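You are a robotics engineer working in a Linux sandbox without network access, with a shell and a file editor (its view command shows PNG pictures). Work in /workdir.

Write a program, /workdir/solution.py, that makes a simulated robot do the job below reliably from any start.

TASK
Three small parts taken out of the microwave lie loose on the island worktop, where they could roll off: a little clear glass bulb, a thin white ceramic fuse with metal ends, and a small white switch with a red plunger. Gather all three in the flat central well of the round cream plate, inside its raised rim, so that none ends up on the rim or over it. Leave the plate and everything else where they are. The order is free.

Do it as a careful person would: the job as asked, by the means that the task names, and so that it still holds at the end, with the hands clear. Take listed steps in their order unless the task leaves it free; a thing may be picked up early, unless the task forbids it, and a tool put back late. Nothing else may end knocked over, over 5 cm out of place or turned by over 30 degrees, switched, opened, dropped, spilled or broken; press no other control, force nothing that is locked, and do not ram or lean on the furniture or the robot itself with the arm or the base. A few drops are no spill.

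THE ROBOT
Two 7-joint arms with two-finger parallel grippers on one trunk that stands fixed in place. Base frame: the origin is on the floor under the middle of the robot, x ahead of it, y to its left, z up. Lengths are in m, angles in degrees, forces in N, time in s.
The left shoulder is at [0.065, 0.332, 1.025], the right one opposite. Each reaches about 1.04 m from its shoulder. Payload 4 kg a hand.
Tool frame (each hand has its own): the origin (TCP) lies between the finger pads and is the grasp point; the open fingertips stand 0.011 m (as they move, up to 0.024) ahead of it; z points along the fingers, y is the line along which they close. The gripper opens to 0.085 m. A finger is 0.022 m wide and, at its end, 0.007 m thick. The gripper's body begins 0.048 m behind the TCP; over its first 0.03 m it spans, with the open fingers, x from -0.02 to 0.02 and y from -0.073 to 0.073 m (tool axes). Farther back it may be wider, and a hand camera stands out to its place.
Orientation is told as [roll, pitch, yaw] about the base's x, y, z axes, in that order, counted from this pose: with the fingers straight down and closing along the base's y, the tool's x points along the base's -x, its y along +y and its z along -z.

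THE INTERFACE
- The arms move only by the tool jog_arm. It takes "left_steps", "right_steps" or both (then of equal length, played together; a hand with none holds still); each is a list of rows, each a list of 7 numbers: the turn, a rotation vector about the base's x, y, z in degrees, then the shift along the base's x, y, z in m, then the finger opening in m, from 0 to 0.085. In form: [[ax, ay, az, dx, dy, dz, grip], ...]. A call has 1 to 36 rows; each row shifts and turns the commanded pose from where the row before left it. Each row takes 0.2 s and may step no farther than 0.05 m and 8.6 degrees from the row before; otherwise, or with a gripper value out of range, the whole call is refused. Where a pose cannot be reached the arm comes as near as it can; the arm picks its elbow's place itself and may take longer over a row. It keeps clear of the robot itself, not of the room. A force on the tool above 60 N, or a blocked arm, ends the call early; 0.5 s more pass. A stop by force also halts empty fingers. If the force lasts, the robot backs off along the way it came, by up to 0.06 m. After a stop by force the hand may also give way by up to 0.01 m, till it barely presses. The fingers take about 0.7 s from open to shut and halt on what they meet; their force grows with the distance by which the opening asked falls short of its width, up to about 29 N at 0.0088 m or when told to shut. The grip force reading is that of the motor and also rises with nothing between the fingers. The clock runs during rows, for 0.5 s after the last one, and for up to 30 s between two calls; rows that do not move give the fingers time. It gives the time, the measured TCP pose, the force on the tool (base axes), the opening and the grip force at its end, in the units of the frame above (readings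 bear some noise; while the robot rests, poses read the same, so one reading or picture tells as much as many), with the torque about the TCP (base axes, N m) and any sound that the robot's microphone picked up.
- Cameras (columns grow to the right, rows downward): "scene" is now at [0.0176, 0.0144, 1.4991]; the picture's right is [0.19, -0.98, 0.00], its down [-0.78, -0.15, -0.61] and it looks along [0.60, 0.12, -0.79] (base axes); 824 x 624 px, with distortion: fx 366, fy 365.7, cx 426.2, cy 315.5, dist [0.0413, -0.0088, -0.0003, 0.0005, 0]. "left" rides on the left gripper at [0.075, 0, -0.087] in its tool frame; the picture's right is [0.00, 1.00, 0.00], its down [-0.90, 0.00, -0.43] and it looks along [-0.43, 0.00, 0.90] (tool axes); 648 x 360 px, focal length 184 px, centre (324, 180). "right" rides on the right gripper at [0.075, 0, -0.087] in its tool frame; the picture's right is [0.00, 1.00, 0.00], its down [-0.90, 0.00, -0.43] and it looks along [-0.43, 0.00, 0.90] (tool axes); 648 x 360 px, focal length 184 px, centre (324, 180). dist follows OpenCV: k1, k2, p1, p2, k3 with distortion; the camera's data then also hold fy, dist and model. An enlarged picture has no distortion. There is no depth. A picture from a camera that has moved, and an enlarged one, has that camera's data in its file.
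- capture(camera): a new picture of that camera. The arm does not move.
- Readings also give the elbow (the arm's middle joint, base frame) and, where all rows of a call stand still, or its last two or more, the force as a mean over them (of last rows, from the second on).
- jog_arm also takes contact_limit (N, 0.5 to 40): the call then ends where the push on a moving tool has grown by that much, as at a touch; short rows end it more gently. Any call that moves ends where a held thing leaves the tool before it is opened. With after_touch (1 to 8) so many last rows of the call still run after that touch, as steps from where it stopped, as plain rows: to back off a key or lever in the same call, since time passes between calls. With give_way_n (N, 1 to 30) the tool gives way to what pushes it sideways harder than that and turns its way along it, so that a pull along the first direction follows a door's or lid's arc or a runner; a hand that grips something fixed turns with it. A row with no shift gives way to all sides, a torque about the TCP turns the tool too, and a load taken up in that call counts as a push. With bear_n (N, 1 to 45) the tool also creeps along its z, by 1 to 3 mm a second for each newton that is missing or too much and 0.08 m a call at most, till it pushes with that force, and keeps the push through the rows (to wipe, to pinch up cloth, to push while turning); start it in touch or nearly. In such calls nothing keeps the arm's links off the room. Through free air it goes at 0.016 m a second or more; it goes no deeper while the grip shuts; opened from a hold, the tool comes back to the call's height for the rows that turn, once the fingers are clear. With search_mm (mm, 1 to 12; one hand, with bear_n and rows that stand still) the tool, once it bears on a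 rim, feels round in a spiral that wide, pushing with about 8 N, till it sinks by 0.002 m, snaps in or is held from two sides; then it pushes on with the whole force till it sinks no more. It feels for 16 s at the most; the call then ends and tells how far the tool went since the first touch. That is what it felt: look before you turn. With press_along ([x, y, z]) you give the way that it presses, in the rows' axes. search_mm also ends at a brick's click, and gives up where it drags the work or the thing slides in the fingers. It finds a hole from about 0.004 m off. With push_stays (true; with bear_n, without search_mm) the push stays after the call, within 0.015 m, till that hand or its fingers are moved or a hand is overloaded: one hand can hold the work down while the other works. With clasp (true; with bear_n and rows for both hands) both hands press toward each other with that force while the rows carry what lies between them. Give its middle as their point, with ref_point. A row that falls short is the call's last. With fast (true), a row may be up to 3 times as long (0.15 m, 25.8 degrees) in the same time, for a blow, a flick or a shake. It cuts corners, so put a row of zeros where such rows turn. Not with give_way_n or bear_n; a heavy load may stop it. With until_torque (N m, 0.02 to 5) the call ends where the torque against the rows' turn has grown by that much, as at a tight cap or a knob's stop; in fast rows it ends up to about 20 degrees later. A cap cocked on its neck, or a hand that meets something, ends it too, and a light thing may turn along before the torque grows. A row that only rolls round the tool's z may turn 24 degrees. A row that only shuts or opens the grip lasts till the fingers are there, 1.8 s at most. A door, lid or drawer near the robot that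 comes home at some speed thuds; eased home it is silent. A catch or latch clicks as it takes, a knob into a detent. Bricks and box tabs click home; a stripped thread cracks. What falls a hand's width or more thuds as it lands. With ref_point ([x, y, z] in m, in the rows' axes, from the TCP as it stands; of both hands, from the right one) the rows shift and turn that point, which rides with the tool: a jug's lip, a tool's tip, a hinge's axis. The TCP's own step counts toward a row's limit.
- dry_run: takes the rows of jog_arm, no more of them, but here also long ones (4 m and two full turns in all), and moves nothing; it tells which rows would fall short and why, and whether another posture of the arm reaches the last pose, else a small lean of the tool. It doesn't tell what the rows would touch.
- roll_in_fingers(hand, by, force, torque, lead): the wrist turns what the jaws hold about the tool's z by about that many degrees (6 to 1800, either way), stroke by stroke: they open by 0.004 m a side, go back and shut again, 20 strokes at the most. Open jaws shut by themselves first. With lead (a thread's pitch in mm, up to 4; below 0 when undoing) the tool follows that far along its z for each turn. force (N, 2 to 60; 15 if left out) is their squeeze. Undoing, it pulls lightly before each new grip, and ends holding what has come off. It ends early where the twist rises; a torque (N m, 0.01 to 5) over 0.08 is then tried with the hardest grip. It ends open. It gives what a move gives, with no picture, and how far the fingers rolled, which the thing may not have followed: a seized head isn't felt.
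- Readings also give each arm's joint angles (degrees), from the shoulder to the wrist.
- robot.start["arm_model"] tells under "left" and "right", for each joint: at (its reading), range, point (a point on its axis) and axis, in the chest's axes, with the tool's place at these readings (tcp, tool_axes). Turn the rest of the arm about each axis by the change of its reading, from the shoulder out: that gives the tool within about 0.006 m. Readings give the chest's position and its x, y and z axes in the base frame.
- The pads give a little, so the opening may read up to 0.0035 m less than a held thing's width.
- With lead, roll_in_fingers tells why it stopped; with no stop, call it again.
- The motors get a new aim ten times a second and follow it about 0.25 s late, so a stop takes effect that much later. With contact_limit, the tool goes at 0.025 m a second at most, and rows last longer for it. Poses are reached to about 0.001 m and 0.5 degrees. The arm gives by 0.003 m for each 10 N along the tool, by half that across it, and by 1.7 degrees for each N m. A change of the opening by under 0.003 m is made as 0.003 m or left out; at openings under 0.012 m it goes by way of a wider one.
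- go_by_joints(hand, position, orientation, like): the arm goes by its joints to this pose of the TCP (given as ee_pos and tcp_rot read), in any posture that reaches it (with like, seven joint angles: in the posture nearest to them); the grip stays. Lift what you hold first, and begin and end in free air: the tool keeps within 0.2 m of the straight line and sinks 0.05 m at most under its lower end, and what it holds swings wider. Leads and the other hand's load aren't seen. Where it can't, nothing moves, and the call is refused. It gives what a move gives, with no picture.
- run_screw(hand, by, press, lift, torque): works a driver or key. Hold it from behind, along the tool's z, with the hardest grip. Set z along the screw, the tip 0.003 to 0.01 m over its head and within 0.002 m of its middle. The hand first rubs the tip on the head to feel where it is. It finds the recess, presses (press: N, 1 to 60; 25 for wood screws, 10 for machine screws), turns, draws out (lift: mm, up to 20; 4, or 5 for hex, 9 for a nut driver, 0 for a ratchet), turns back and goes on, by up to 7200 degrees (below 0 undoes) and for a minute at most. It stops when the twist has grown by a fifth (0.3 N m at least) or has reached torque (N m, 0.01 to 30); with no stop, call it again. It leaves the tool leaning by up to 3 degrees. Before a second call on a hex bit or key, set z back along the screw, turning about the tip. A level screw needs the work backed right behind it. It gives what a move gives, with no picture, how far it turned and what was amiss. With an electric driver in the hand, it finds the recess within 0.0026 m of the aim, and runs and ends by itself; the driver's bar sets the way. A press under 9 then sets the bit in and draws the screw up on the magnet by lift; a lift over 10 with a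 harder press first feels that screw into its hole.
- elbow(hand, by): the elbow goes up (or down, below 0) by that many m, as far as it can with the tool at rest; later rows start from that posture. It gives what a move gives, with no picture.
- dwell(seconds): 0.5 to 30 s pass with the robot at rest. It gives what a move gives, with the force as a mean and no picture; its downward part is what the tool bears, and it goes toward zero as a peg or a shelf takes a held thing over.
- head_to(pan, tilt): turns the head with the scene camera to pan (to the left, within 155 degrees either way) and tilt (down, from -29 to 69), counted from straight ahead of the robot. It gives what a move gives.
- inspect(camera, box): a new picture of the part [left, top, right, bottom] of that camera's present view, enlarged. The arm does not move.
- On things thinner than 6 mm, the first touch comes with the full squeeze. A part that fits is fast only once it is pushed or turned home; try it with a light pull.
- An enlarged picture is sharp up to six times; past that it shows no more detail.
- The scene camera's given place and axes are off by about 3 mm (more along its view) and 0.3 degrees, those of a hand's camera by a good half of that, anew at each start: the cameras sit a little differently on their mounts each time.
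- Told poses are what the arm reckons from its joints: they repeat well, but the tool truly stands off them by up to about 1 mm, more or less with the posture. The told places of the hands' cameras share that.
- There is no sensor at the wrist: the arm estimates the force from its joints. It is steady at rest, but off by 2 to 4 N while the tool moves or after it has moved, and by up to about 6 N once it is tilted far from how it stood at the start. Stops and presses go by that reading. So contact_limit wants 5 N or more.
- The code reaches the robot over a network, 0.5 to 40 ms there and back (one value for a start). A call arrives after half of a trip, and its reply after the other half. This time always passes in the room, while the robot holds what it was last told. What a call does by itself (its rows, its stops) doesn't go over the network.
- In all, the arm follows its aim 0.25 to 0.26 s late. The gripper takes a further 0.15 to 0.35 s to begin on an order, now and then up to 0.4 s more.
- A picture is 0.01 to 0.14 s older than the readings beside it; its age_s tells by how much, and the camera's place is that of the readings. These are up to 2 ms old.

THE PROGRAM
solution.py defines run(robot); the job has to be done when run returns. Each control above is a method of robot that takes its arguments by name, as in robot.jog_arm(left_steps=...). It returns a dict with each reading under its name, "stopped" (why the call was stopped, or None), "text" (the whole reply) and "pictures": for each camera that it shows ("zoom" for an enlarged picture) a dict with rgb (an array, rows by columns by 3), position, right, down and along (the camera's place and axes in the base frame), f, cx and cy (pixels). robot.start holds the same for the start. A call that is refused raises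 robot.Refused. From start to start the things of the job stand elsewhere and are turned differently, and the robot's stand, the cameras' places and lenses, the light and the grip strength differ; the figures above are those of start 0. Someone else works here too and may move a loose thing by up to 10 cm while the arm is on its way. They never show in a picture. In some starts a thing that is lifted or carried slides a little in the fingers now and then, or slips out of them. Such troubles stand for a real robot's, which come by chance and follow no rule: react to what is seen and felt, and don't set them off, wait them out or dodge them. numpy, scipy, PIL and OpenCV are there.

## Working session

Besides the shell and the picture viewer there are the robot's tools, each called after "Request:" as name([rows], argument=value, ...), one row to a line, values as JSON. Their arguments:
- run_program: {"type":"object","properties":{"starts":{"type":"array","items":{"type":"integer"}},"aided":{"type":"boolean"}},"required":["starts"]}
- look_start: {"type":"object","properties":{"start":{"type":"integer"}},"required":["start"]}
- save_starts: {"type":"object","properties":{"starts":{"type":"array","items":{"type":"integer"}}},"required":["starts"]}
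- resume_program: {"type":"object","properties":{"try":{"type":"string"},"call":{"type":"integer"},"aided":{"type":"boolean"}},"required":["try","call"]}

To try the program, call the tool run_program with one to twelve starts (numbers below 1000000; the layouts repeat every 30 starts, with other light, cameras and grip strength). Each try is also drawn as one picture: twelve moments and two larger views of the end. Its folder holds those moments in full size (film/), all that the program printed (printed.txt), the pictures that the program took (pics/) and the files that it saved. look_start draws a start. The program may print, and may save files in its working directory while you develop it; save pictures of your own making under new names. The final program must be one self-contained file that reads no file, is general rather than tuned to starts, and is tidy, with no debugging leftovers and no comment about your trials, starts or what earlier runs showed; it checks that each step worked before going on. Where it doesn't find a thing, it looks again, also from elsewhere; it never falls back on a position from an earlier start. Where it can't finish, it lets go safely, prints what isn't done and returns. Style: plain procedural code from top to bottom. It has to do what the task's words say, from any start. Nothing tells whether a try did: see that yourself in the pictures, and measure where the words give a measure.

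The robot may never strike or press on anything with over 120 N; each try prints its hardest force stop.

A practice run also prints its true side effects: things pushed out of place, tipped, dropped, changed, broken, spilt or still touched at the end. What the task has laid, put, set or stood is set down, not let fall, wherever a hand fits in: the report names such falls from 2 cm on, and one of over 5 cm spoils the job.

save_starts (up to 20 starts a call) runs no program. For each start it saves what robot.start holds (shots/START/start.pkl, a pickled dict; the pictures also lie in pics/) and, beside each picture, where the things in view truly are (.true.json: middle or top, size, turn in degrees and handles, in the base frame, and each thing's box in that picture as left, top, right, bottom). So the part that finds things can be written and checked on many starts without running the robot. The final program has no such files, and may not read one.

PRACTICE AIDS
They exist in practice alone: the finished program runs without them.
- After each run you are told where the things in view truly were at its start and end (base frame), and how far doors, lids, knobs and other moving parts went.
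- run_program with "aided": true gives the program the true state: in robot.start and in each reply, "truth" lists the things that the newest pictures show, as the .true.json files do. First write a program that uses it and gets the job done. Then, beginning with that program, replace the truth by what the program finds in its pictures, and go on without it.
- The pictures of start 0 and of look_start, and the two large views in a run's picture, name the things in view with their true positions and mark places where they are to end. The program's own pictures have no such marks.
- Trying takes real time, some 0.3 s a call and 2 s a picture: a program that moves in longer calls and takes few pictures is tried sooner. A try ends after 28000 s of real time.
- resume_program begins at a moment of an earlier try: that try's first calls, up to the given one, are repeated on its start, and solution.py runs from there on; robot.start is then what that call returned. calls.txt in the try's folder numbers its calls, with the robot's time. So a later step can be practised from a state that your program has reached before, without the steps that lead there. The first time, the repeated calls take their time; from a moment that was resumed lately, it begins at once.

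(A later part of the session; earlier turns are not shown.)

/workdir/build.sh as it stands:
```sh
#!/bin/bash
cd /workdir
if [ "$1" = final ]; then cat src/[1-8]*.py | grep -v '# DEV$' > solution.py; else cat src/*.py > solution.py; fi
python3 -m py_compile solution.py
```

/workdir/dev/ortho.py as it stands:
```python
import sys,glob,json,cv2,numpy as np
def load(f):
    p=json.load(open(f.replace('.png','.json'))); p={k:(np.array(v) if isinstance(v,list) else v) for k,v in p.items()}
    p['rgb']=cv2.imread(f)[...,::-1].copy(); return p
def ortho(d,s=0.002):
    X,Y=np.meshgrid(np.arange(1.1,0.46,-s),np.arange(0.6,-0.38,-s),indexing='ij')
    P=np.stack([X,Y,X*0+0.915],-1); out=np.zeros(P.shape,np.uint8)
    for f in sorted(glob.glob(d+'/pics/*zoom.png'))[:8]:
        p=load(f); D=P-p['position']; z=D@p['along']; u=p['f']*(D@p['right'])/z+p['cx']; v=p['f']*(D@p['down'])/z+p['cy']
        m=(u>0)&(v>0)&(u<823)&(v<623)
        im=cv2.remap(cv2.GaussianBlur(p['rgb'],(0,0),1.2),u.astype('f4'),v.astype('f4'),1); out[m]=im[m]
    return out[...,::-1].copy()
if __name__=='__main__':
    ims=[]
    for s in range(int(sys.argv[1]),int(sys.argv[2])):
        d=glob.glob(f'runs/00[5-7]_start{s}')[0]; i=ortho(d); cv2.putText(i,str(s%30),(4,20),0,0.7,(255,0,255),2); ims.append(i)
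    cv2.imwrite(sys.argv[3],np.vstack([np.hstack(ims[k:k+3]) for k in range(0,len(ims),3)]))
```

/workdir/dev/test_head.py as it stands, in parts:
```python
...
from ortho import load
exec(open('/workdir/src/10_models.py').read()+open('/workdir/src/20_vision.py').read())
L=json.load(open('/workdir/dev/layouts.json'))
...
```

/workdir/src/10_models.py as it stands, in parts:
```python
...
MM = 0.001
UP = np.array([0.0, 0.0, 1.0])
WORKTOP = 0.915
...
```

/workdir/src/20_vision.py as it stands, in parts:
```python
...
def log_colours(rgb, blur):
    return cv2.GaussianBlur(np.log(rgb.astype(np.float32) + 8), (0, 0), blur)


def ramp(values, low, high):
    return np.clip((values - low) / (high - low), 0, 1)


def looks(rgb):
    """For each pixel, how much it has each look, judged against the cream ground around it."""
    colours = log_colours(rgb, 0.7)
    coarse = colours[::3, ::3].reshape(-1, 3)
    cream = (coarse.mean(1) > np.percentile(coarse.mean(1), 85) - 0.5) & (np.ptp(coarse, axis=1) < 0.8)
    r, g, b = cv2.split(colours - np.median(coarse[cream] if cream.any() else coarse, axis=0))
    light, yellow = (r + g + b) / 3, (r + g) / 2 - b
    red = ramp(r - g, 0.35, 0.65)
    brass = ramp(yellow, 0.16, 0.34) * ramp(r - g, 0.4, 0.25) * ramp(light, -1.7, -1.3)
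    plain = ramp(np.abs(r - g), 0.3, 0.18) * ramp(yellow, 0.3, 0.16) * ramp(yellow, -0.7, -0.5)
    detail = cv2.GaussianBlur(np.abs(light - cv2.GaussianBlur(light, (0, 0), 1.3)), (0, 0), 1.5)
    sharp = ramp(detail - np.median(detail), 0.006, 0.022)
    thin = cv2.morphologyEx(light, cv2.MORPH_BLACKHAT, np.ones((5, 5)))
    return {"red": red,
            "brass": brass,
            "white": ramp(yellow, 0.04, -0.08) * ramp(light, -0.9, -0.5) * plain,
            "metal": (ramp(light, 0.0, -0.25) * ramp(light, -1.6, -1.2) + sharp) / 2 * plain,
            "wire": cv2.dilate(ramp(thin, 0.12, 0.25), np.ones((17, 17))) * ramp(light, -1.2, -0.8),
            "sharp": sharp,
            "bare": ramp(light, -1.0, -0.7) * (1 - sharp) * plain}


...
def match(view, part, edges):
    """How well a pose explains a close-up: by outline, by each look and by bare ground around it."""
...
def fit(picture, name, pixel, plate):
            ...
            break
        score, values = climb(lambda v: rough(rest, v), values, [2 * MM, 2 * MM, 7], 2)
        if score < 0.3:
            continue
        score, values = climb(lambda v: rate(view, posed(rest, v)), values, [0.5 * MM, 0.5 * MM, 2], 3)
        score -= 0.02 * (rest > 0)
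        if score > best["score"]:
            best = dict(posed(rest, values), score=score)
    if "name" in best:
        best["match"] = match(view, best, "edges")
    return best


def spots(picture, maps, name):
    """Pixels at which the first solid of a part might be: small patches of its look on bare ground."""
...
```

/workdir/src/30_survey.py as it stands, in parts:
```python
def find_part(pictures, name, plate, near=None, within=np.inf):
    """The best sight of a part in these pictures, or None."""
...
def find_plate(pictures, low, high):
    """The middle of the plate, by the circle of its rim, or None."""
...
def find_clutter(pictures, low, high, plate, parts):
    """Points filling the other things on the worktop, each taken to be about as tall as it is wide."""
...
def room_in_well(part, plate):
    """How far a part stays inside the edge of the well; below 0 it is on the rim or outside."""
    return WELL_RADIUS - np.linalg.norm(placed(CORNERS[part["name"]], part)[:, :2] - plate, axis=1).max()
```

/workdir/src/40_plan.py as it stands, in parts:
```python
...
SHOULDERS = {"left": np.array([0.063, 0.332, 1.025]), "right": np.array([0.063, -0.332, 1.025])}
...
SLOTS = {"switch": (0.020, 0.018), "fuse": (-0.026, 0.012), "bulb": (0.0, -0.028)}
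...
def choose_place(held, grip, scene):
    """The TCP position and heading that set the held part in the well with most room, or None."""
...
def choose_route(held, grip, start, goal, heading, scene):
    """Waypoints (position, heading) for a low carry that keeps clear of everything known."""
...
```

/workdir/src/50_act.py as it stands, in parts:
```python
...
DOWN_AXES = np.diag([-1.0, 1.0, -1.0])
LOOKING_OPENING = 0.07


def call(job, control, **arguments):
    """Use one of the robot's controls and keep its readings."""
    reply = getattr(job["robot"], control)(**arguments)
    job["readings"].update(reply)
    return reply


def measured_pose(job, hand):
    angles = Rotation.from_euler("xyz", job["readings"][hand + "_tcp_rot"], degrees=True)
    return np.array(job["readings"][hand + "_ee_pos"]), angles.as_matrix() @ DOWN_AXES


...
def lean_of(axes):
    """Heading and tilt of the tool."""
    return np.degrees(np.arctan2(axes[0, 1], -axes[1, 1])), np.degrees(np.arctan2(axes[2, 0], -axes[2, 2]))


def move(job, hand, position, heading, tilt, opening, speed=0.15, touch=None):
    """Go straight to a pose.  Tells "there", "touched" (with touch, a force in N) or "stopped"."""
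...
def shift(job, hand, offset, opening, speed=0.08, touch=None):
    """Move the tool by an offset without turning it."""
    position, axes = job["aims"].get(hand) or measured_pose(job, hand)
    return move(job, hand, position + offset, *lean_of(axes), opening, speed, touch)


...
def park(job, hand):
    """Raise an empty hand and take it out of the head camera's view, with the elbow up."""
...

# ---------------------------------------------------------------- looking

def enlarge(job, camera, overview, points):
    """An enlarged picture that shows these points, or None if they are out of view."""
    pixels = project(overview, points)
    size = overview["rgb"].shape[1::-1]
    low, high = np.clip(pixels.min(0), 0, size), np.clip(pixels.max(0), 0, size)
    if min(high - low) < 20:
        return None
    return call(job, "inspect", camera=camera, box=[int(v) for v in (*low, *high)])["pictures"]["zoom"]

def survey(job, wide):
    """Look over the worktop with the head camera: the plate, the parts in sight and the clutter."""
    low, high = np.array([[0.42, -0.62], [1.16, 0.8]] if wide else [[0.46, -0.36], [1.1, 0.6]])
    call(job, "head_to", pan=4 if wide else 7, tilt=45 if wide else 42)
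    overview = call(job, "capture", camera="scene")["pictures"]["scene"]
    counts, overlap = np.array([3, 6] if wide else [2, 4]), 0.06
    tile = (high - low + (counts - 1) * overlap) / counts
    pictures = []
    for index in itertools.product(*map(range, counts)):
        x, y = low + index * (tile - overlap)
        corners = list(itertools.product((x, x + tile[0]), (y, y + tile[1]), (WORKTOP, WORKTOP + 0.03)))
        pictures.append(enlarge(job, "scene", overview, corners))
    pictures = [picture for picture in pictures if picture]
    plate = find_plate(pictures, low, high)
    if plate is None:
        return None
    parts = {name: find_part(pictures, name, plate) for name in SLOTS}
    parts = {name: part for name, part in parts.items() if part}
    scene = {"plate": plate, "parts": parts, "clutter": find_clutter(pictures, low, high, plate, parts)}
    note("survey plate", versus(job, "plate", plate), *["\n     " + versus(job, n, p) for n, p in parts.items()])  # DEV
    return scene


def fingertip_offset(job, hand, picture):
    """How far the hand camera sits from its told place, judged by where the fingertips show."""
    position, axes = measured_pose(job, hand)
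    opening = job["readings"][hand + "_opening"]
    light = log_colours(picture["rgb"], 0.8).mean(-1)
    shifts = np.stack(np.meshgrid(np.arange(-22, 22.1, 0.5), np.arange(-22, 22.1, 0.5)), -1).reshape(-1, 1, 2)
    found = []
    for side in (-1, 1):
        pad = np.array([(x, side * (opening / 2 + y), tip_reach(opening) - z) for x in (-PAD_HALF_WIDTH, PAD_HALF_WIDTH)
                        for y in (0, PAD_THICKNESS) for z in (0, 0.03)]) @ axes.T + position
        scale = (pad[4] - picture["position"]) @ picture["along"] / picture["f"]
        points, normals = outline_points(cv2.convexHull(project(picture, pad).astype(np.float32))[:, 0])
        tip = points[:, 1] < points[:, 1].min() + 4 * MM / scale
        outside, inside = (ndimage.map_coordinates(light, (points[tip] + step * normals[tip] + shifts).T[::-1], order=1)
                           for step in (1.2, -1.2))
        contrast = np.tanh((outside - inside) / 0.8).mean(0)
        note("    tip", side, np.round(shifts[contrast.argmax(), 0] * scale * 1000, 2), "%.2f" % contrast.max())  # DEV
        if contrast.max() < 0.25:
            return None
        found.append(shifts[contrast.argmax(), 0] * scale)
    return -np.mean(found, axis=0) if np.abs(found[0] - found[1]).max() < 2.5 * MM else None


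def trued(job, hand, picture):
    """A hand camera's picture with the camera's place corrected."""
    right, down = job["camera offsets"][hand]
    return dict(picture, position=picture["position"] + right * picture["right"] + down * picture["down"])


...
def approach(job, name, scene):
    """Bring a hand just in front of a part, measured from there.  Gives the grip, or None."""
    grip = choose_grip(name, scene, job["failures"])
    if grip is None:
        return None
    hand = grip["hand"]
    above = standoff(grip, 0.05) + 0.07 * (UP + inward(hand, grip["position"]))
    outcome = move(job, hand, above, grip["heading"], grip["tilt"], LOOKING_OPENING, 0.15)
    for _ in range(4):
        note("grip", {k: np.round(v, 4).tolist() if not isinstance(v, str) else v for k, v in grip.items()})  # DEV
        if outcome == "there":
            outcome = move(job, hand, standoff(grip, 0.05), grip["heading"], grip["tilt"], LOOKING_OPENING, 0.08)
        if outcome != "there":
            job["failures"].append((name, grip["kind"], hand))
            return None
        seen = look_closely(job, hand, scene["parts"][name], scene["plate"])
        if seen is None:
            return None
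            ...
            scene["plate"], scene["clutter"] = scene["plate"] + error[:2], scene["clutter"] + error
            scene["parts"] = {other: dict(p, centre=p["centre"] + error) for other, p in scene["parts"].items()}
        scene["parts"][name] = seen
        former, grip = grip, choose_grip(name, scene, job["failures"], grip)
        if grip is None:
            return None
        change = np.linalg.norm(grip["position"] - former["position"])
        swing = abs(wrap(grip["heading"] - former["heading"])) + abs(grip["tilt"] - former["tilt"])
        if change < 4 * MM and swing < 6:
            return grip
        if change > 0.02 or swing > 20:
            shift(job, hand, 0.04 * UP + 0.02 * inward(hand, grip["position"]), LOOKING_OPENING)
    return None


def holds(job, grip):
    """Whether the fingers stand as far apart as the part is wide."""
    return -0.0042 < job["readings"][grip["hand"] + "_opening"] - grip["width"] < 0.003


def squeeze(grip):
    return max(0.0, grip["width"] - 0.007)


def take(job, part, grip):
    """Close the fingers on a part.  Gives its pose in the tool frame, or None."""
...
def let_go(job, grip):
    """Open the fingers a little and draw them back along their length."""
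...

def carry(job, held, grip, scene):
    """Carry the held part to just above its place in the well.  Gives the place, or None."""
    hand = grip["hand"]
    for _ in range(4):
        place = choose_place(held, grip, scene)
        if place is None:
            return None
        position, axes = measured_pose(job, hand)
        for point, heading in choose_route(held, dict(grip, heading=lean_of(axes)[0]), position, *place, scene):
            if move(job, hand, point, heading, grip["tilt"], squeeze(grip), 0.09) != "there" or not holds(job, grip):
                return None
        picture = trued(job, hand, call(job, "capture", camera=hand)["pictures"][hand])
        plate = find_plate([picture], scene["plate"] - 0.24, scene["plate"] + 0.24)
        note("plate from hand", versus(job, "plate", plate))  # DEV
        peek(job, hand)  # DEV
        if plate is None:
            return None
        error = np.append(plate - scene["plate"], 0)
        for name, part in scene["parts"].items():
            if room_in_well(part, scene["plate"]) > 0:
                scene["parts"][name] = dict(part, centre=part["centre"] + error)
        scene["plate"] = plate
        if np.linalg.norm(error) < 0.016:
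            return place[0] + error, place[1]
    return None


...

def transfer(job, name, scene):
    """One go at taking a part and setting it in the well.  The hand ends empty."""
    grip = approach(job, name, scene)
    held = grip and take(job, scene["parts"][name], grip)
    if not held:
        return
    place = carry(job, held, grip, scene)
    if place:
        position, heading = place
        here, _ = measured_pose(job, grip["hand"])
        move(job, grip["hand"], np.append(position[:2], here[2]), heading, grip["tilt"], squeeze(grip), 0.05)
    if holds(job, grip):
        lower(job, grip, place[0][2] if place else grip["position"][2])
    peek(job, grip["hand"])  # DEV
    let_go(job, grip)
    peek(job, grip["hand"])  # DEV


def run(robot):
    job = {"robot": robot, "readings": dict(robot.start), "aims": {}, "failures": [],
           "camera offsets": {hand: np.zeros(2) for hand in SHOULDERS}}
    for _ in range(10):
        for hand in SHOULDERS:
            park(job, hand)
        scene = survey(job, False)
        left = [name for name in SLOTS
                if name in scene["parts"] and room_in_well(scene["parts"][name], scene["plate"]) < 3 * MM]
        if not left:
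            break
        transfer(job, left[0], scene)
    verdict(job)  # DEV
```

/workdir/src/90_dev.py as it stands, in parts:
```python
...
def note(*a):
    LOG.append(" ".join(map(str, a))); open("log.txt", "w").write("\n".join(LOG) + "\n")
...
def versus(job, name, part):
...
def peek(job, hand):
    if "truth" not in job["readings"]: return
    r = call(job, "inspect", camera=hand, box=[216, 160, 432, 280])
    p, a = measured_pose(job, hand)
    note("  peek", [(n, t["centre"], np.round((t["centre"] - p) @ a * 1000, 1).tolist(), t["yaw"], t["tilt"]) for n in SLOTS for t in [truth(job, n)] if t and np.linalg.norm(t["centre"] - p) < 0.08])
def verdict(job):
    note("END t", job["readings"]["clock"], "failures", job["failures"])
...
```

View /tmp/a.png

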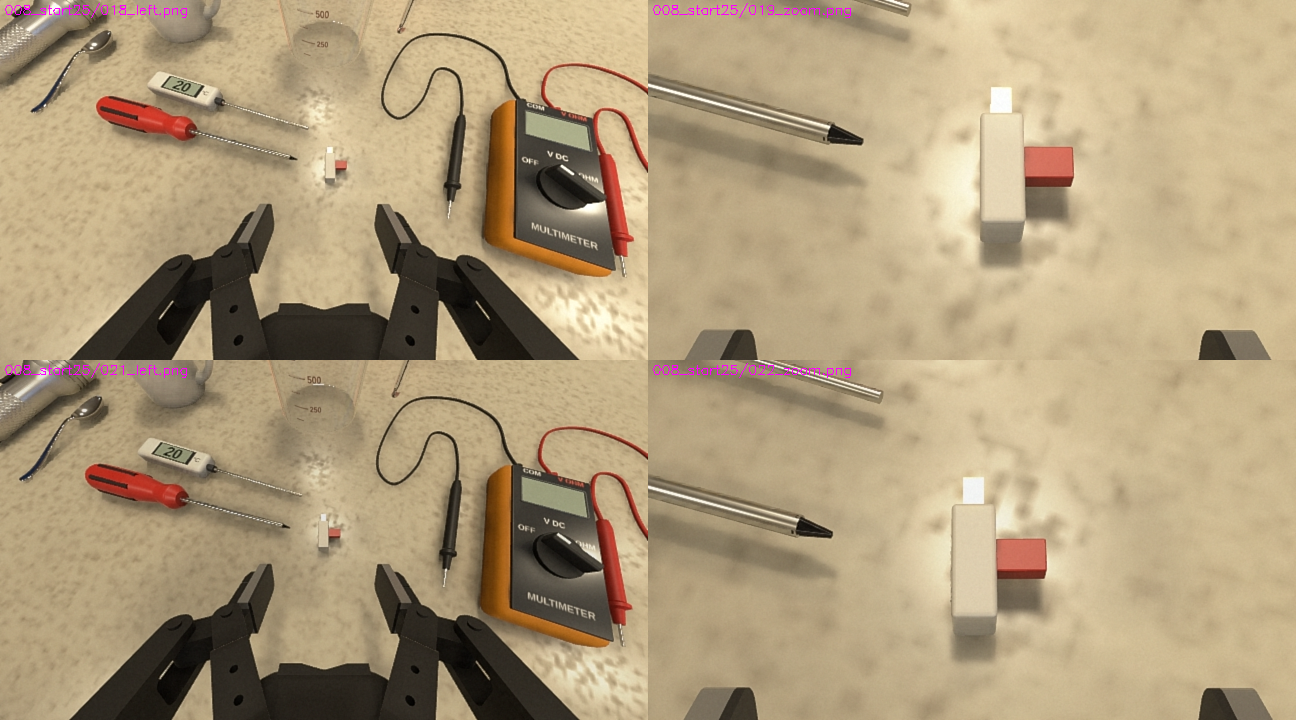

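```bash
cd /workdir; export OMP_NUM_THREADS=1 OPENBLAS_NUM_THREADS=1; cat > /tmp/t.py <<'E'
import sys; sys.path.insert(0,'/workdir/dev')
from show import *
p=load('runs/008_start25/pics/022_zoom.png')
rgb=p['rgb']; c=log_colours(rgb,0.7); coarse=c[::3,::3].reshape(-1,3)
cream = (coarse.mean(1) > np.percentile(coarse.mean(1), 85) - 0.5) & (np.ptp(coarse, axis=1) < 0.8)
d=c-np.median(coarse[cream],axis=0)
print(rgb[195,375],d[195,375],rgb[213,375],d[213,375])
print(spots(p,looks(rgb),'switch'))
E
python3 /tmp/t.py
```

```text
[206 112  93] [ 0.03969193 -0.44077206 -0.38812065] [109  48  34] [-0.5645132 -1.2297275 -1.2839317]
[[374.53424658 210.87475538]]
```

```bash
cd /workdir; python3 - <<'E'
import re
p='src/20_vision.py'; s=open(p).read()
s=s.replace("red = ramp(r - g, 0.35, 0.65)","red = ramp(r - g, 0.26, 0.46)")
s=s.replace('''    if "name" in best:
        best["match"] = match(view, best, "edges")
''','''    best["match"] = match(view, best, "edges") if "name" in best else {}  # DEV
''')
open(p,'w').write(s)

p='src/50_act.py'; s=open(p).read()
a=s.index("def survey(job, wide):"); b=s.index("def fingertip_offset")
s=s[:a]+'''def photograph(job, camera, low, high, counts):
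    """Enlarged pictures that cover an area of the worktop, by the head or from a raised hand."""
    x, y = (low + high) / 2
    if camera == "scene":
        call(job, "head_to", pan=float(np.degrees(np.arctan2(y, x))), tilt=42)
    else:
        move(job, camera, np.array([0.5, y, 1.17]), 0, 40, 0.085)
    overview = call(job, "capture", camera=camera)["pictures"][camera]
    overlap = 0.06
    tile = (high - low + (counts - 1) * overlap) / counts
    pictures = []
    for index in itertools.product(*map(range, counts)):
        x, y = low + index * (tile - overlap)
        corners = list(itertools.product((x, x + tile[0]), (y, y + tile[1]), (WORKTOP, WORKTOP + 0.03)))
        pictures.append(enlarge(job, camera, overview, corners))
    if camera != "scene":
        park(job, camera)
    return [picture for picture in pictures if picture]


def survey(job):
    """Find the plate, the parts and the clutter, looking on until nothing is missing; None without the plate."""
    for hand in SHOULDERS:
        park(job, hand)
    plate, parts, clutter = None, {}, None
    for camera, *area in SURVEYS:
        low, high, counts = map(np.array, area)
        pictures = photograph(job, camera, low, high, counts)
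        if plate is None:
            plate = find_plate(pictures, low, high)
        if plate is None:
            continue
        sights = {name: parts.get(name) or find_part(pictures, name, plate) for name in SLOTS}
        parts = {name: part for name, part in sights.items() if part}
        if camera == "scene" or clutter is None:
            clutter = find_clutter(pictures, low, high, plate, parts)
        note("survey", camera, versus(job, "plate", plate), *["\\n     " + versus(job, n, p) for n, p in sights.items()])  # DEV
        if len(parts) == len(SLOTS):
            break
    return None if plate is None else {"plate": plate, "parts": parts, "clutter": clutter}


'''+s[b:]
s=s.replace('''# ---------------------------------------------------------------- looking
''','''# ---------------------------------------------------------------- looking

# Each survey is (camera, near right corner, far left corner, number of pictures along x and y).
SURVEYS = [("scene", (0.46, -0.36), (1.10, 0.60), (2, 4)),
           ("scene", (0.42, -0.62), (1.16, 0.80), (3, 6)),
           ("left", (0.46, -0.10), (1.10, 0.65), (3, 3)),
           ("right", (0.46, -0.55), (1.10, 0.20), (3, 3))]

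''')
a=s.index("def transfer(job")
s=s[:a]+'''def transfer(job, name, scene):
    """One go at taking a part and setting it in the well.  The hand ends empty."""
    grip = approach(job, name, scene)
    held = grip and take(job, scene["parts"][name], grip)
    if not held:
        return
    place = carry(job, held, grip, scene)
    if place is None and holds(job, grip):
        job["failures"].append((name, grip["kind"], grip["hand"]))
        place = grip["position"], grip["heading"]
        follow_route(job, held, grip, place, scene)
    if holds(job, grip):
        lower(job, grip, *place)
    peek(job, grip["hand"])  # DEV
    let_go(job, grip)
    peek(job, grip["hand"])  # DEV


def gather(job):
    """Move parts until all are seen in the well or none can be moved any more."""
    goes = dict.fromkeys(SLOTS, 0)
    while True:
        scene = survey(job)
        if scene is None:
            print("The plate was not found.")
            return
        outside = [name for name, part in scene["parts"].items() if room_in_well(part, scene["plate"]) < 3 * MM]
        job["left"] = [name for name in SLOTS if name in outside or name not in scene["parts"]]
        outside = [name for name in outside if goes[name] < MOST_GOES]
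        if not outside:
            return
        name = min(outside, key=lambda name: goes[name] // 3)
        goes[name] += 1
        transfer(job, name, scene)


def run(robot):
    job = {"robot": robot, "readings": dict(robot.start), "aims": {}, "failures": [], "left": list(SLOTS),
           "camera offsets": {hand: np.zeros(2) for hand in SHOULDERS}}
    gather(job)
    if job["left"]:
        print("Not done, not seen in the well of the plate:", ", ".join(job["left"]))
    else:
        print("All three parts are in the well of the plate.")
    verdict(job)  # DEV


'''
a=s.index("def carry(job"); b=s.index("def transfer(job")
s=s[:a]+'''def follow_route(job, held, grip, place, scene):
    """Carry the held part low to just above a place.  Tells whether it got there, still held."""
    hand = grip["hand"]
    position, axes = measured_pose(job, hand)
    route = choose_route(held, dict(grip, heading=lean_of(axes)[0]), position, *place, scene)
    return all(move(job, hand, point, heading, grip["tilt"], squeeze(grip), 0.09) == "there" and holds(job, grip)
               for point, heading in route)


def carry(job, held, grip, scene):
    """Carry the held part over the well, measured again from there.  Gives its place, or None."""
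    hand = grip["hand"]
    for _ in range(4):
        place = choose_place(held, grip, scene)
        if place is None or not follow_route(job, held, grip, place, scene):
            return None
        picture = trued(job, hand, call(job, "capture", camera=hand)["pictures"][hand])
        plate = find_plate([picture], scene["plate"] - 0.24, scene["plate"] + 0.24)
        note("plate from hand", versus(job, "plate", plate))  # DEV
        peek(job, hand)  # DEV
        if plate is None:
            return None
        error = np.append(plate - scene["plate"], 0)
        for name, part in scene["parts"].items():
            if room_in_well(part, scene["plate"]) > 0:
                scene["parts"][name] = dict(part, centre=part["centre"] + error)
        scene["plate"] = plate
        if np.linalg.norm(error) < 0.016:
            return place[0] + error, place[1]
    return None


def lower(job, grip, position, heading):
    """Lower the held part at a place until it rests on something."""
    hand, lowest = grip["hand"], position[2]
    move(job, hand, np.append(position[:2], measured_pose(job, hand)[0][2]), heading, grip["tilt"], squeeze(grip), 0.05)
    for speed, z in ((0.02, lowest + 6 * MM), (0.004, lowest - 4 * MM), (0.004, lowest - 4 * MM)):
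        height = measured_pose(job, hand)[0][2]
        if height > z:
            outcome = shift(job, hand, (z - height) * UP, squeeze(grip), speed, touch=5)
            if outcome == "stopped" or outcome == "touched" and measured_pose(job, hand)[0][2] < lowest + 1.5 * MM:
                return


'''+s[b:]
s=s.replace('''LOOKING_OPENING = 0.07
''','''LOOKING_OPENING = 0.07
MOST_GOES = 6
''')
s=s.replace('''    for _ in range(4):
        note("grip"''','''    for look in range(5):
        note("grip"''').replace("if change < 4 * MM and swing < 6:","if look > 0 and change < 3 * MM and swing < 6:")
open(p,'w').write(s)
E
./build.sh; cat > dev/sum.py <<'E'
import sys,glob,re
for d in sorted(glob.glob(f'/workdir/runs/{sys.argv[1]}_start*'),key=lambda d:int(d.split('start')[1])):
    try: L=open(d+'/log.txt').read().split('\n')
    except Exception: print(d,'no log'); continue
    grips=[]; 
    for i,l in enumerate(L):
        if l.startswith('grip'): g=eval(l[5:].replace('inf','1e9'))
        if l.startswith('  fingers') and float(l.split()[3])>3: grips.append('%s/%s/t%d/h%.2f'%(g['hand'][0],g['kind'][:3],g['tilt'],g['hold']))
    print(d.split('/')[-1], 'surveys',sum(l.startswith('survey') for l in L),' '.join(grips), [l for l in L if l.startswith('END')])
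    for i,l in enumerate(L):
        if 'NOT SEEN' in l or ('stopped' in l and 'changed by as much' not in l) or 'refused' in l: print('    ',i,re.sub(r'J \[.*?\]','',l)[:260])
E
```

```text
(no output)
```

Request:
run_program(starts=[0,1,2,4,5,6,7,8,9,10,11,12], aided=true)

```text
start 0: the program ran to its end; ended at 355 s after 185 calls; force stops 0; side effects: none; picture: runs/009_start0/film.png
truly, at the start (base frame, m): oven bulb middle [0.535, -0.153, 0.941], turned -131.0 degrees; side plate top [0.626, 0.174, 0.921], turned 156.0 degrees; ceramic fuse middle [0.53, 0.454, 0.918], turned -55.0 degrees; white door switch middle [0.746, 0.367, 0.923], turned -160.0 degrees; side plate middle [0.626, 0.174, 0.925], turned 156.0 degrees
truly, at the end (base frame, m): oven bulb middle [0.535, -0.153, 0.941], turned -131.0 degrees; side plate top [0.626, 0.174, 0.921], turned 156.0 degrees; ceramic fuse middle [0.598, 0.179, 0.924], turned 44.0 degrees; white door switch middle [0.639, 0.184, 0.929], turned -105.0 degrees; microwave door middle [0.42, -1.03, 1.075], turned to 6.0 degrees (shut 0.0, open 100.0)
truly, parts that move: white door switch plunger slides from 0 (shut) to 10 (open) mm: -0 at the start, -0 to -0 on the way, -0 at the end; multimeter dial turns from -60 (shut) to 60 (open) degrees: -60 at the start, -60 to -60 on the way, -60 at the end; centre left drawer slides from 0 (shut) to 420 (open) mm: 0 at the start, 0 to 0 on the way, 0 at the end; outer right drawer slides from 0 (shut) to 420 (open) mm: 0 at the start, 0 to 0 on the way, 0 at the end; centre right drawer slides from 0 (shut) to 420 (open) mm: 0 at the start, 0 to 0 on the way, 0 at the end; microwave door turns from 0 (shut) to 100 (open) degrees: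 6 at the start, 6 to 6 on the way, 6 at the end
Not done, not seen in the well of the plate: bulb

start 1: the program ran to its end; ended at 373 s after 205 calls; force stops 0; side effects: none; picture: runs/009_start1/film.png
truly, at the start (base frame, m): oven bulb middle [0.558, -0.2, 0.941], turned -22.0 degrees; side plate top [0.688, 0.003, 0.921], turned 103.0 degrees; ceramic fuse middle [0.644, 0.292, 0.918], turned 118.0 degrees; white door switch middle [0.707, 0.285, 0.923], turned 161.0 degrees; side plate middle [0.688, 0.003, 0.925], turned 103.0 degrees
truly, at the end (base frame, m): oven bulb middle [0.558, -0.2, 0.941], turned -22.0 degrees; side plate top [0.688, 0.003, 0.921], turned 103.0 degrees; ceramic fuse middle [0.666, 0.014, 0.924], turned 152.0 degrees; white door switch middle [0.705, 0.014, 0.929], turned 62.0 degrees
truly, parts that move: white door switch plunger slides from 0 (shut) to 10 (open) mm: -0 at the start, -0 to -0 on the way, -0 at the end; multimeter dial turns from -60 (shut) to 60 (open) degrees: -60 at the start, -60 to -60 on the way, -60 at the end; centre left drawer slides from 0 (shut) to 420 (open) mm: 0 at the start, 0 to 0 on the way, 0 at the end; centre right drawer slides from 0 (shut) to 420 (open) mm: 0 at the start, 0 to 0 on the way, 0 at the end; outer right drawer slides from 0 (shut) to 420 (open) mm: 0 at the start, 0 to 0 on the way, 0 at the end
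Not done, not seen in the well of the plate: bulb

start 2: the program ran to its end; ended at 345 s after 185 calls; force stops 0; side effects: none; picture: runs/009_start2/film.png
truly, at the start (base frame, m): oven bulb middle [0.821, -0.129, 0.941], turned -115.0 degrees; side plate top [0.635, -0.094, 0.921], turned 135.0 degrees; ceramic fuse middle [0.587, 0.075, 0.918], turned 179.0 degrees; white door switch middle [0.808, 0.4, 0.923], turned 179.0 degrees; side plate middle [0.635, -0.094, 0.925], turned 135.0 degrees
truly, at the end (base frame, m): oven bulb middle [0.821, -0.129, 0.941], turned -115.0 degrees; side plate top [0.635, -0.094, 0.921], turned 135.0 degrees; ceramic fuse middle [0.61, -0.085, 0.924], turned -157.0 degrees; white door switch middle [0.654, -0.076, 0.929], turned 127.0 degrees
truly, parts that move: white door switch plunger slides from 0 (shut) to 10 (open) mm: -0 at the start, -0 to -0 on the way, -0 at the end; multimeter dial turns from -60 (shut) to 60 (open) degrees: -60 at the start, -60 to -60 on the way, -60 at the end; centre left drawer slides from 0 (shut) to 420 (open) mm: 0 at the start, 0 to 0 on the way, 0 at the end; outer right drawer slides from 0 (shut) to 420 (open) mm: 0 at the start, 0 to 0 on the way, 0 at the end; centre right drawer slides from 0 (shut) to 420 (open) mm: 0 at the start, 0 to 0 on the way, 0 at the end
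Not done, not seen in the well of the plate: bulb

start 4: the program ran to its end; ended at 342 s after 185 calls; force stops 0; side effects: none; picture: runs/009_start4/film.png
truly, at the start (base frame, m): oven bulb middle [0.721, -0.232, 0.941], turned -36.0 degrees; side plate top [0.701, -0.005, 0.921], turned -170.0 degrees; ceramic fuse middle [0.629, 0.167, 0.918], turned -100.0 degrees; white door switch middle [0.558, 0.052, 0.923], turned 98.0 degrees
truly, at the end (base frame, m): oven bulb middle [0.721, -0.232, 0.941], turned -36.0 degrees; side plate top [0.701, -0.005, 0.921], turned -170.0 degrees; ceramic fuse middle [0.675, 0.011, 0.924], turned -28.0 degrees; white door switch middle [0.72, 0.009, 0.929], turned 63.0 degrees
truly, parts that move: centre left drawer slides from 0 (shut) to 420 (open) mm: 0 at the start, 0 to 0 on the way, 0 at the end; multimeter dial turns from -60 (shut) to 60 (open) degrees: -60 at the start, -60 to -60 on the way, -60 at the end; centre right drawer slides from 0 (shut) to 420 (open) mm: 0 at the start, 0 to 0 on the way, 0 at the end; white door switch plunger slides from 0 (shut) to 10 (open) mm: -0 at the start, -0 to -0 on the way, -0 at the end
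Not done, not seen in the well of the plate: bulb

start 5: the program ran to its end; ended at 654 s after 569 calls; force stops 0; side effects: none; picture: runs/009_start5/film.png
truly, at the start (base frame, m): oven bulb middle [0.614, -0.084, 0.941], turned 153.0 degrees; side plate top [0.77, 0.05, 0.921], turned -90.0 degrees; ceramic fuse middle [0.608, 0.138, 0.918], turned -19.0 degrees; white door switch middle [0.697, 0.182, 0.923], turned 52.0 degrees; side plate middle [0.77, 0.05, 0.925], turned -90.0 degrees
truly, at the end (base frame, m): oven bulb middle [0.614, -0.084, 0.941], turned 153.0 degrees; side plate top [0.77, 0.05, 0.921], turned -90.0 degrees; ceramic fuse middle [0.747, 0.063, 0.924], turned -22.0 degrees; white door switch middle [0.788, 0.067, 0.931], turned 99.0 degrees
truly, parts that move: multimeter dial turns from -60 (shut) to 60 (open) degrees: -60 at the start, -60 to -60 on the way, -60 at the end; centre left drawer slides from 0 (shut) to 420 (open) mm: 0 at the start, 0 to 0 on the way, 0 at the end; white door switch plunger slides from 0 (shut) to 10 (open) mm: -0 at the start, -0 to -0 on the way, -0 at the end; centre right drawer slides from 0 (shut) to 420 (open) mm: 0 at the start, 0 to 0 on the way, 0 at the end
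Not done, not seen in the well of the plate: switch, bulb

start 6: the program ran to its end; ended at 201 s after 128 calls; force stops 0; side effects: none; picture: runs/009_start6/film.png
truly, at the start (base frame, m): oven bulb middle [0.951, -0.15, 0.941], turned 115.0 degrees; side plate top [0.72, 0.007, 0.921], turned -143.0 degrees; ceramic fuse middle [0.602, 0.347, 0.918], turned -178.0 degrees; white door switch middle [0.708, 0.392, 0.923], turned -53.0 degrees
truly, at the end (base frame, m): oven bulb middle [0.721, -0.023, 0.947], turned 127.0 degrees; side plate top [0.72, 0.007, 0.921], turned -143.0 degrees; ceramic fuse middle [0.689, 0.006, 0.924], turned 138.0 degrees; white door switch middle [0.737, 0.02, 0.929], turned -117.0 degrees
truly, parts that move: white door switch plunger slides from 0 (shut) to 10 (open) mm: -0 at the start, -0 to -0 on the way, -0 at the end; multimeter dial turns from -60 (shut) to 60 (open) degrees: -60 at the start, -60 to -60 on the way, -60 at the end; centre left drawer slides from 0 (shut) to 420 (open) mm: 0 at the start, 0 to 0 on the way, 0 at the end; outer right drawer slides from 0 (shut) to 420 (open) mm: 0 at the start, 0 to 0 on the way, 0 at the end; centre right drawer slides from 0 (shut) to 420 (open) mm: 0 at the start, 0 to 0 on the way, 0 at the end
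All three parts are in the well of the plate.

start 7: the program ran to its end; ended at 661 s after 388 calls; force stops 0; side effects: none; picture: runs/009_start7/film.png
truly, at the start (base frame, m): oven bulb middle [0.654, -0.197, 0.941], turned 76.0 degrees; side plate top [0.749, -0.022, 0.921], turned 177.0 degrees; ceramic fuse middle [0.601, -0.025, 0.918], turned -122.0 degrees; white door switch middle [0.731, 0.164, 0.923], turned 160.0 degrees
truly, at the end (base frame, m): oven bulb middle [0.654, -0.197, 0.941], turned 76.0 degrees; side plate top [0.749, -0.022, 0.921], turned 177.0 degrees; ceramic fuse middle [0.725, -0.01, 0.924], turned -156.0 degrees; white door switch middle [0.768, -0.003, 0.929], turned 115.0 degrees
truly, parts that move: multimeter dial turns from -60 (shut) to 60 (open) degrees: -60 at the start, -60 to -60 on the way, -60 at the end; centre left drawer slides from 0 (shut) to 420 (open) mm: 0 at the start, 0 to 0 on the way, 0 at the end; white door switch plunger slides from 0 (shut) to 10 (open) mm: -0 at the start, -0 to -0 on the way, -0 at the end; centre right drawer slides from 0 (shut) to 420 (open) mm: 0 at the start, 0 to 0 on the way, 0 at the end; outer right drawer slides from 0 (shut) to 420 (open) mm: 0 at the start, 0 to 0 on the way, 0 at the end; outer left drawer slides from 0 (shut) to 420 (open) mm: 0 at the start, 0 to 0 on the way, 0 at the end
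Not done, not seen in the well of the plate: bulb

start 8: the program ran to its end; ended at 453 s after 238 calls; force stops 0; side effects: none; picture: runs/009_start8/film.png
truly, at the start (base frame, m): oven bulb middle [0.89, -0.026, 0.941], turned -23.0 degrees; side plate top [0.731, 0.139, 0.921], turned 178.0 degrees; ceramic fuse middle [0.65, 0.437, 0.918], turned -177.0 degrees; white door switch middle [0.697, 0.269, 0.923], turned -20.0 degrees; white door switch plunger middle [0.691, 0.259, 0.926], slid to -0.0 (shut 0.0, open 0.01)
truly, at the end (base frame, m): oven bulb middle [0.731, 0.11, 0.947], turned -3.0 degrees; side plate top [0.731, 0.139, 0.921], turned 178.0 degrees; ceramic fuse middle [0.707, 0.141, 0.924], turned -166.0 degrees; white door switch middle [0.748, 0.159, 0.929], turned -17.0 degrees
truly, parts that move: white door switch plunger slides from 0 (shut) to 10 (open) mm: -0 at the start, -0 to -0 on the way, -0 at the end; centre left drawer slides from 0 (shut) to 420 (open) mm: 0 at the start, 0 to 0 on the way, 0 at the end; multimeter dial turns from -60 (shut) to 60 (open) degrees: -60 at the start, -60 to -60 on the way, -60 at the end; centre right drawer slides from 0 (shut) to 420 (open) mm: 0 at the start, 0 to 0 on the way, 0 at the end; outer right drawer slides from 0 (shut) to 420 (open) mm: 0 at the start, 0 to 0 on the way, 0 at the end
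Not done, not seen in the well of the plate: fuse

start 9: the program ran to its end; ended at 394 s after 203 calls; force stops 0; side effects: none; picture: runs/009_start9/film.png
truly, at the start (base frame, m): oven bulb middle [0.783, -0.128, 0.941], turned 180.0 degrees; side plate top [0.77, 0.0, 0.921], turned -90.0 degrees; ceramic fuse middle [0.685, 0.149, 0.918], turned 36.0 degrees; white door switch middle [0.796, 0.135, 0.923], turned -152.0 degrees
truly, at the end (base frame, m): oven bulb middle [0.783, -0.128, 0.941], turned 180.0 degrees; side plate top [0.77, 0.0, 0.921], turned -90.0 degrees; ceramic fuse middle [0.795, -0.009, 0.924], turned -4.0 degrees; white door switch middle [0.764, -0.001, 0.929], turned -99.0 degrees
truly, parts that move: white door switch plunger slides from 0 (shut) to 10 (open) mm: -0 at the start, -0 to -0 on the way, -0 at the end; multimeter dial turns from -60 (shut) to 60 (open) degrees: -60 at the start, -60 to -60 on the way, -60 at the end; centre left drawer slides from 0 (shut) to 420 (open) mm: 0 at the start, 0 to 0 on the way, 0 at the end; centre right drawer slides from 0 (shut) to 420 (open) mm: 0 at the start, 0 to 0 on the way, 0 at the end
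Not done, not seen in the well of the plate: bulb

start 10: the program ran to its end; ended at 260 s after 161 calls; force stops 0; side effects: none; picture: runs/009_start10/film.png
truly, at the start (base frame, m): oven bulb middle [0.61, -0.178, 0.941], turned 32.0 degrees; side plate top [0.628, -0.002, 0.921], turned -91.0 degrees; ceramic fuse middle [0.574, 0.354, 0.918], turned 31.0 degrees; white door switch middle [0.755, 0.427, 0.923], turned -110.0 degrees; side plate middle [0.628, -0.002, 0.925], turned -91.0 degrees; stubby screwdriver middle [0.841, -0.2, 0.929], turned 10.0 degrees
truly, at the end (base frame, m): oven bulb middle [0.628, -0.033, 0.947], turned 55.0 degrees; side plate top [0.628, -0.002, 0.921], turned -91.0 degrees; ceramic fuse middle [0.595, 0.007, 0.924], turned -75.0 degrees; white door switch middle [0.639, 0.017, 0.929], turned -121.0 degrees; microwave door middle [0.42, -1.03, 1.075], turned to 6.0 degrees (shut 0.0, open 100.0)
truly, parts that move: white door switch plunger slides from 0 (shut) to 10 (open) mm: -0 at the start, -0 to -0 on the way, -0 at the end; multimeter dial turns from -60 (shut) to 60 (open) degrees: -60 at the start, -60 to -60 on the way, -60 at the end; centre left drawer slides from 0 (shut) to 420 (open) mm: 0 at the start, 0 to 0 on the way, 0 at the end; outer right drawer slides from 0 (shut) to 420 (open) mm: 0 at the start, 0 to 0 on the way, 0 at the end; centre right drawer slides from 0 (shut) to 420 (open) mm: 0 at the start, 0 to 0 on the way, 0 at the end; microwave door turns from 0 (shut) to 100 (open) degrees: 6 at the start, 6 to 6 on the way, 6 at the end
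All three parts are in the well of the plate.

start 11: the program ran to its end; ended at 344 s after 187 calls; force stops 0; side effects: none; picture: runs/009_start11/film.png
truly, at the start (base frame, m): oven bulb middle [0.695, -0.235, 0.941], turned -3.0 degrees; side plate top [0.712, -0.095, 0.921], turned 3.0 degrees; ceramic fuse middle [0.791, 0.215, 0.918], turned -18.0 degrees; white door switch middle [0.624, 0.162, 0.923], turned 63.0 degrees; white door switch plunger middle [0.632, 0.155, 0.926], slid to -0.0 (shut 0.0, open 0.01)
truly, at the end (base frame, m): oven bulb middle [0.695, -0.235, 0.941], turned -3.0 degrees; side plate top [0.712, -0.095, 0.921], turned 3.0 degrees; ceramic fuse middle [0.688, -0.083, 0.924], turned -34.0 degrees; white door switch middle [0.73, -0.083, 0.929], turned 57.0 degrees
truly, parts that move: white door switch plunger slides from 0 (shut) to 10 (open) mm: -0 at the start, -0 to -0 on the way, -0 at the end; centre left drawer slides from 0 (shut) to 420 (open) mm: 0 at the start, 0 to 0 on the way, 0 at the end; multimeter dial turns from -60 (shut) to 60 (open) degrees: -60 at the start, -60 to -60 on the way, -60 at the end; centre right drawer slides from 0 (shut) to 420 (open) mm: 0 at the start, 0 to 0 on the way, 0 at the end
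Not done, not seen in the well of the plate: bulb

start 12: the program ran to its end; ended at 514 s after 272 calls; force stops 0; side effects: none; picture: runs/009_start12/film.png
truly, at the start (base frame, m): oven bulb middle [0.586, -0.137, 0.941], turned 128.0 degrees; side plate top [0.681, 0.071, 0.921], turned 49.0 degrees; ceramic fuse middle [0.672, 0.285, 0.918], turned -28.0 degrees; white door switch middle [0.908, 0.131, 0.923], turned 153.0 degrees; side plate middle [0.681, 0.071, 0.925], turned 49.0 degrees
truly, at the end (base frame, m): oven bulb middle [0.586, -0.137, 0.941], turned 128.0 degrees; side plate top [0.681, 0.071, 0.921], turned 49.0 degrees; ceramic fuse middle [0.659, 0.085, 0.924], turned -23.0 degrees; white door switch middle [0.701, 0.088, 0.929], turned 98.0 degrees
truly, parts that move: multimeter dial turns from -60 (shut) to 60 (open) degrees: -60 at the start, -60 to -60 on the way, -60 at the end; centre left drawer slides from 0 (shut) to 420 (open) mm: 0 at the start, 0 to 0 on the way, 0 at the end; white door switch plunger slides from 0 (shut) to 10 (open) mm: -0 at the start, -0 to -0 on the way, -0 at the end; centre right drawer slides from 0 (shut) to 420 (open) mm: 0 at the start, 0 to 0 on the way, 0 at the end; outer right drawer slides from 0 (shut) to 420 (open) mm: 0 at the start, 0 to 0 on the way, 0 at the end
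Not done, not seen in the well of the plate: bulb
```

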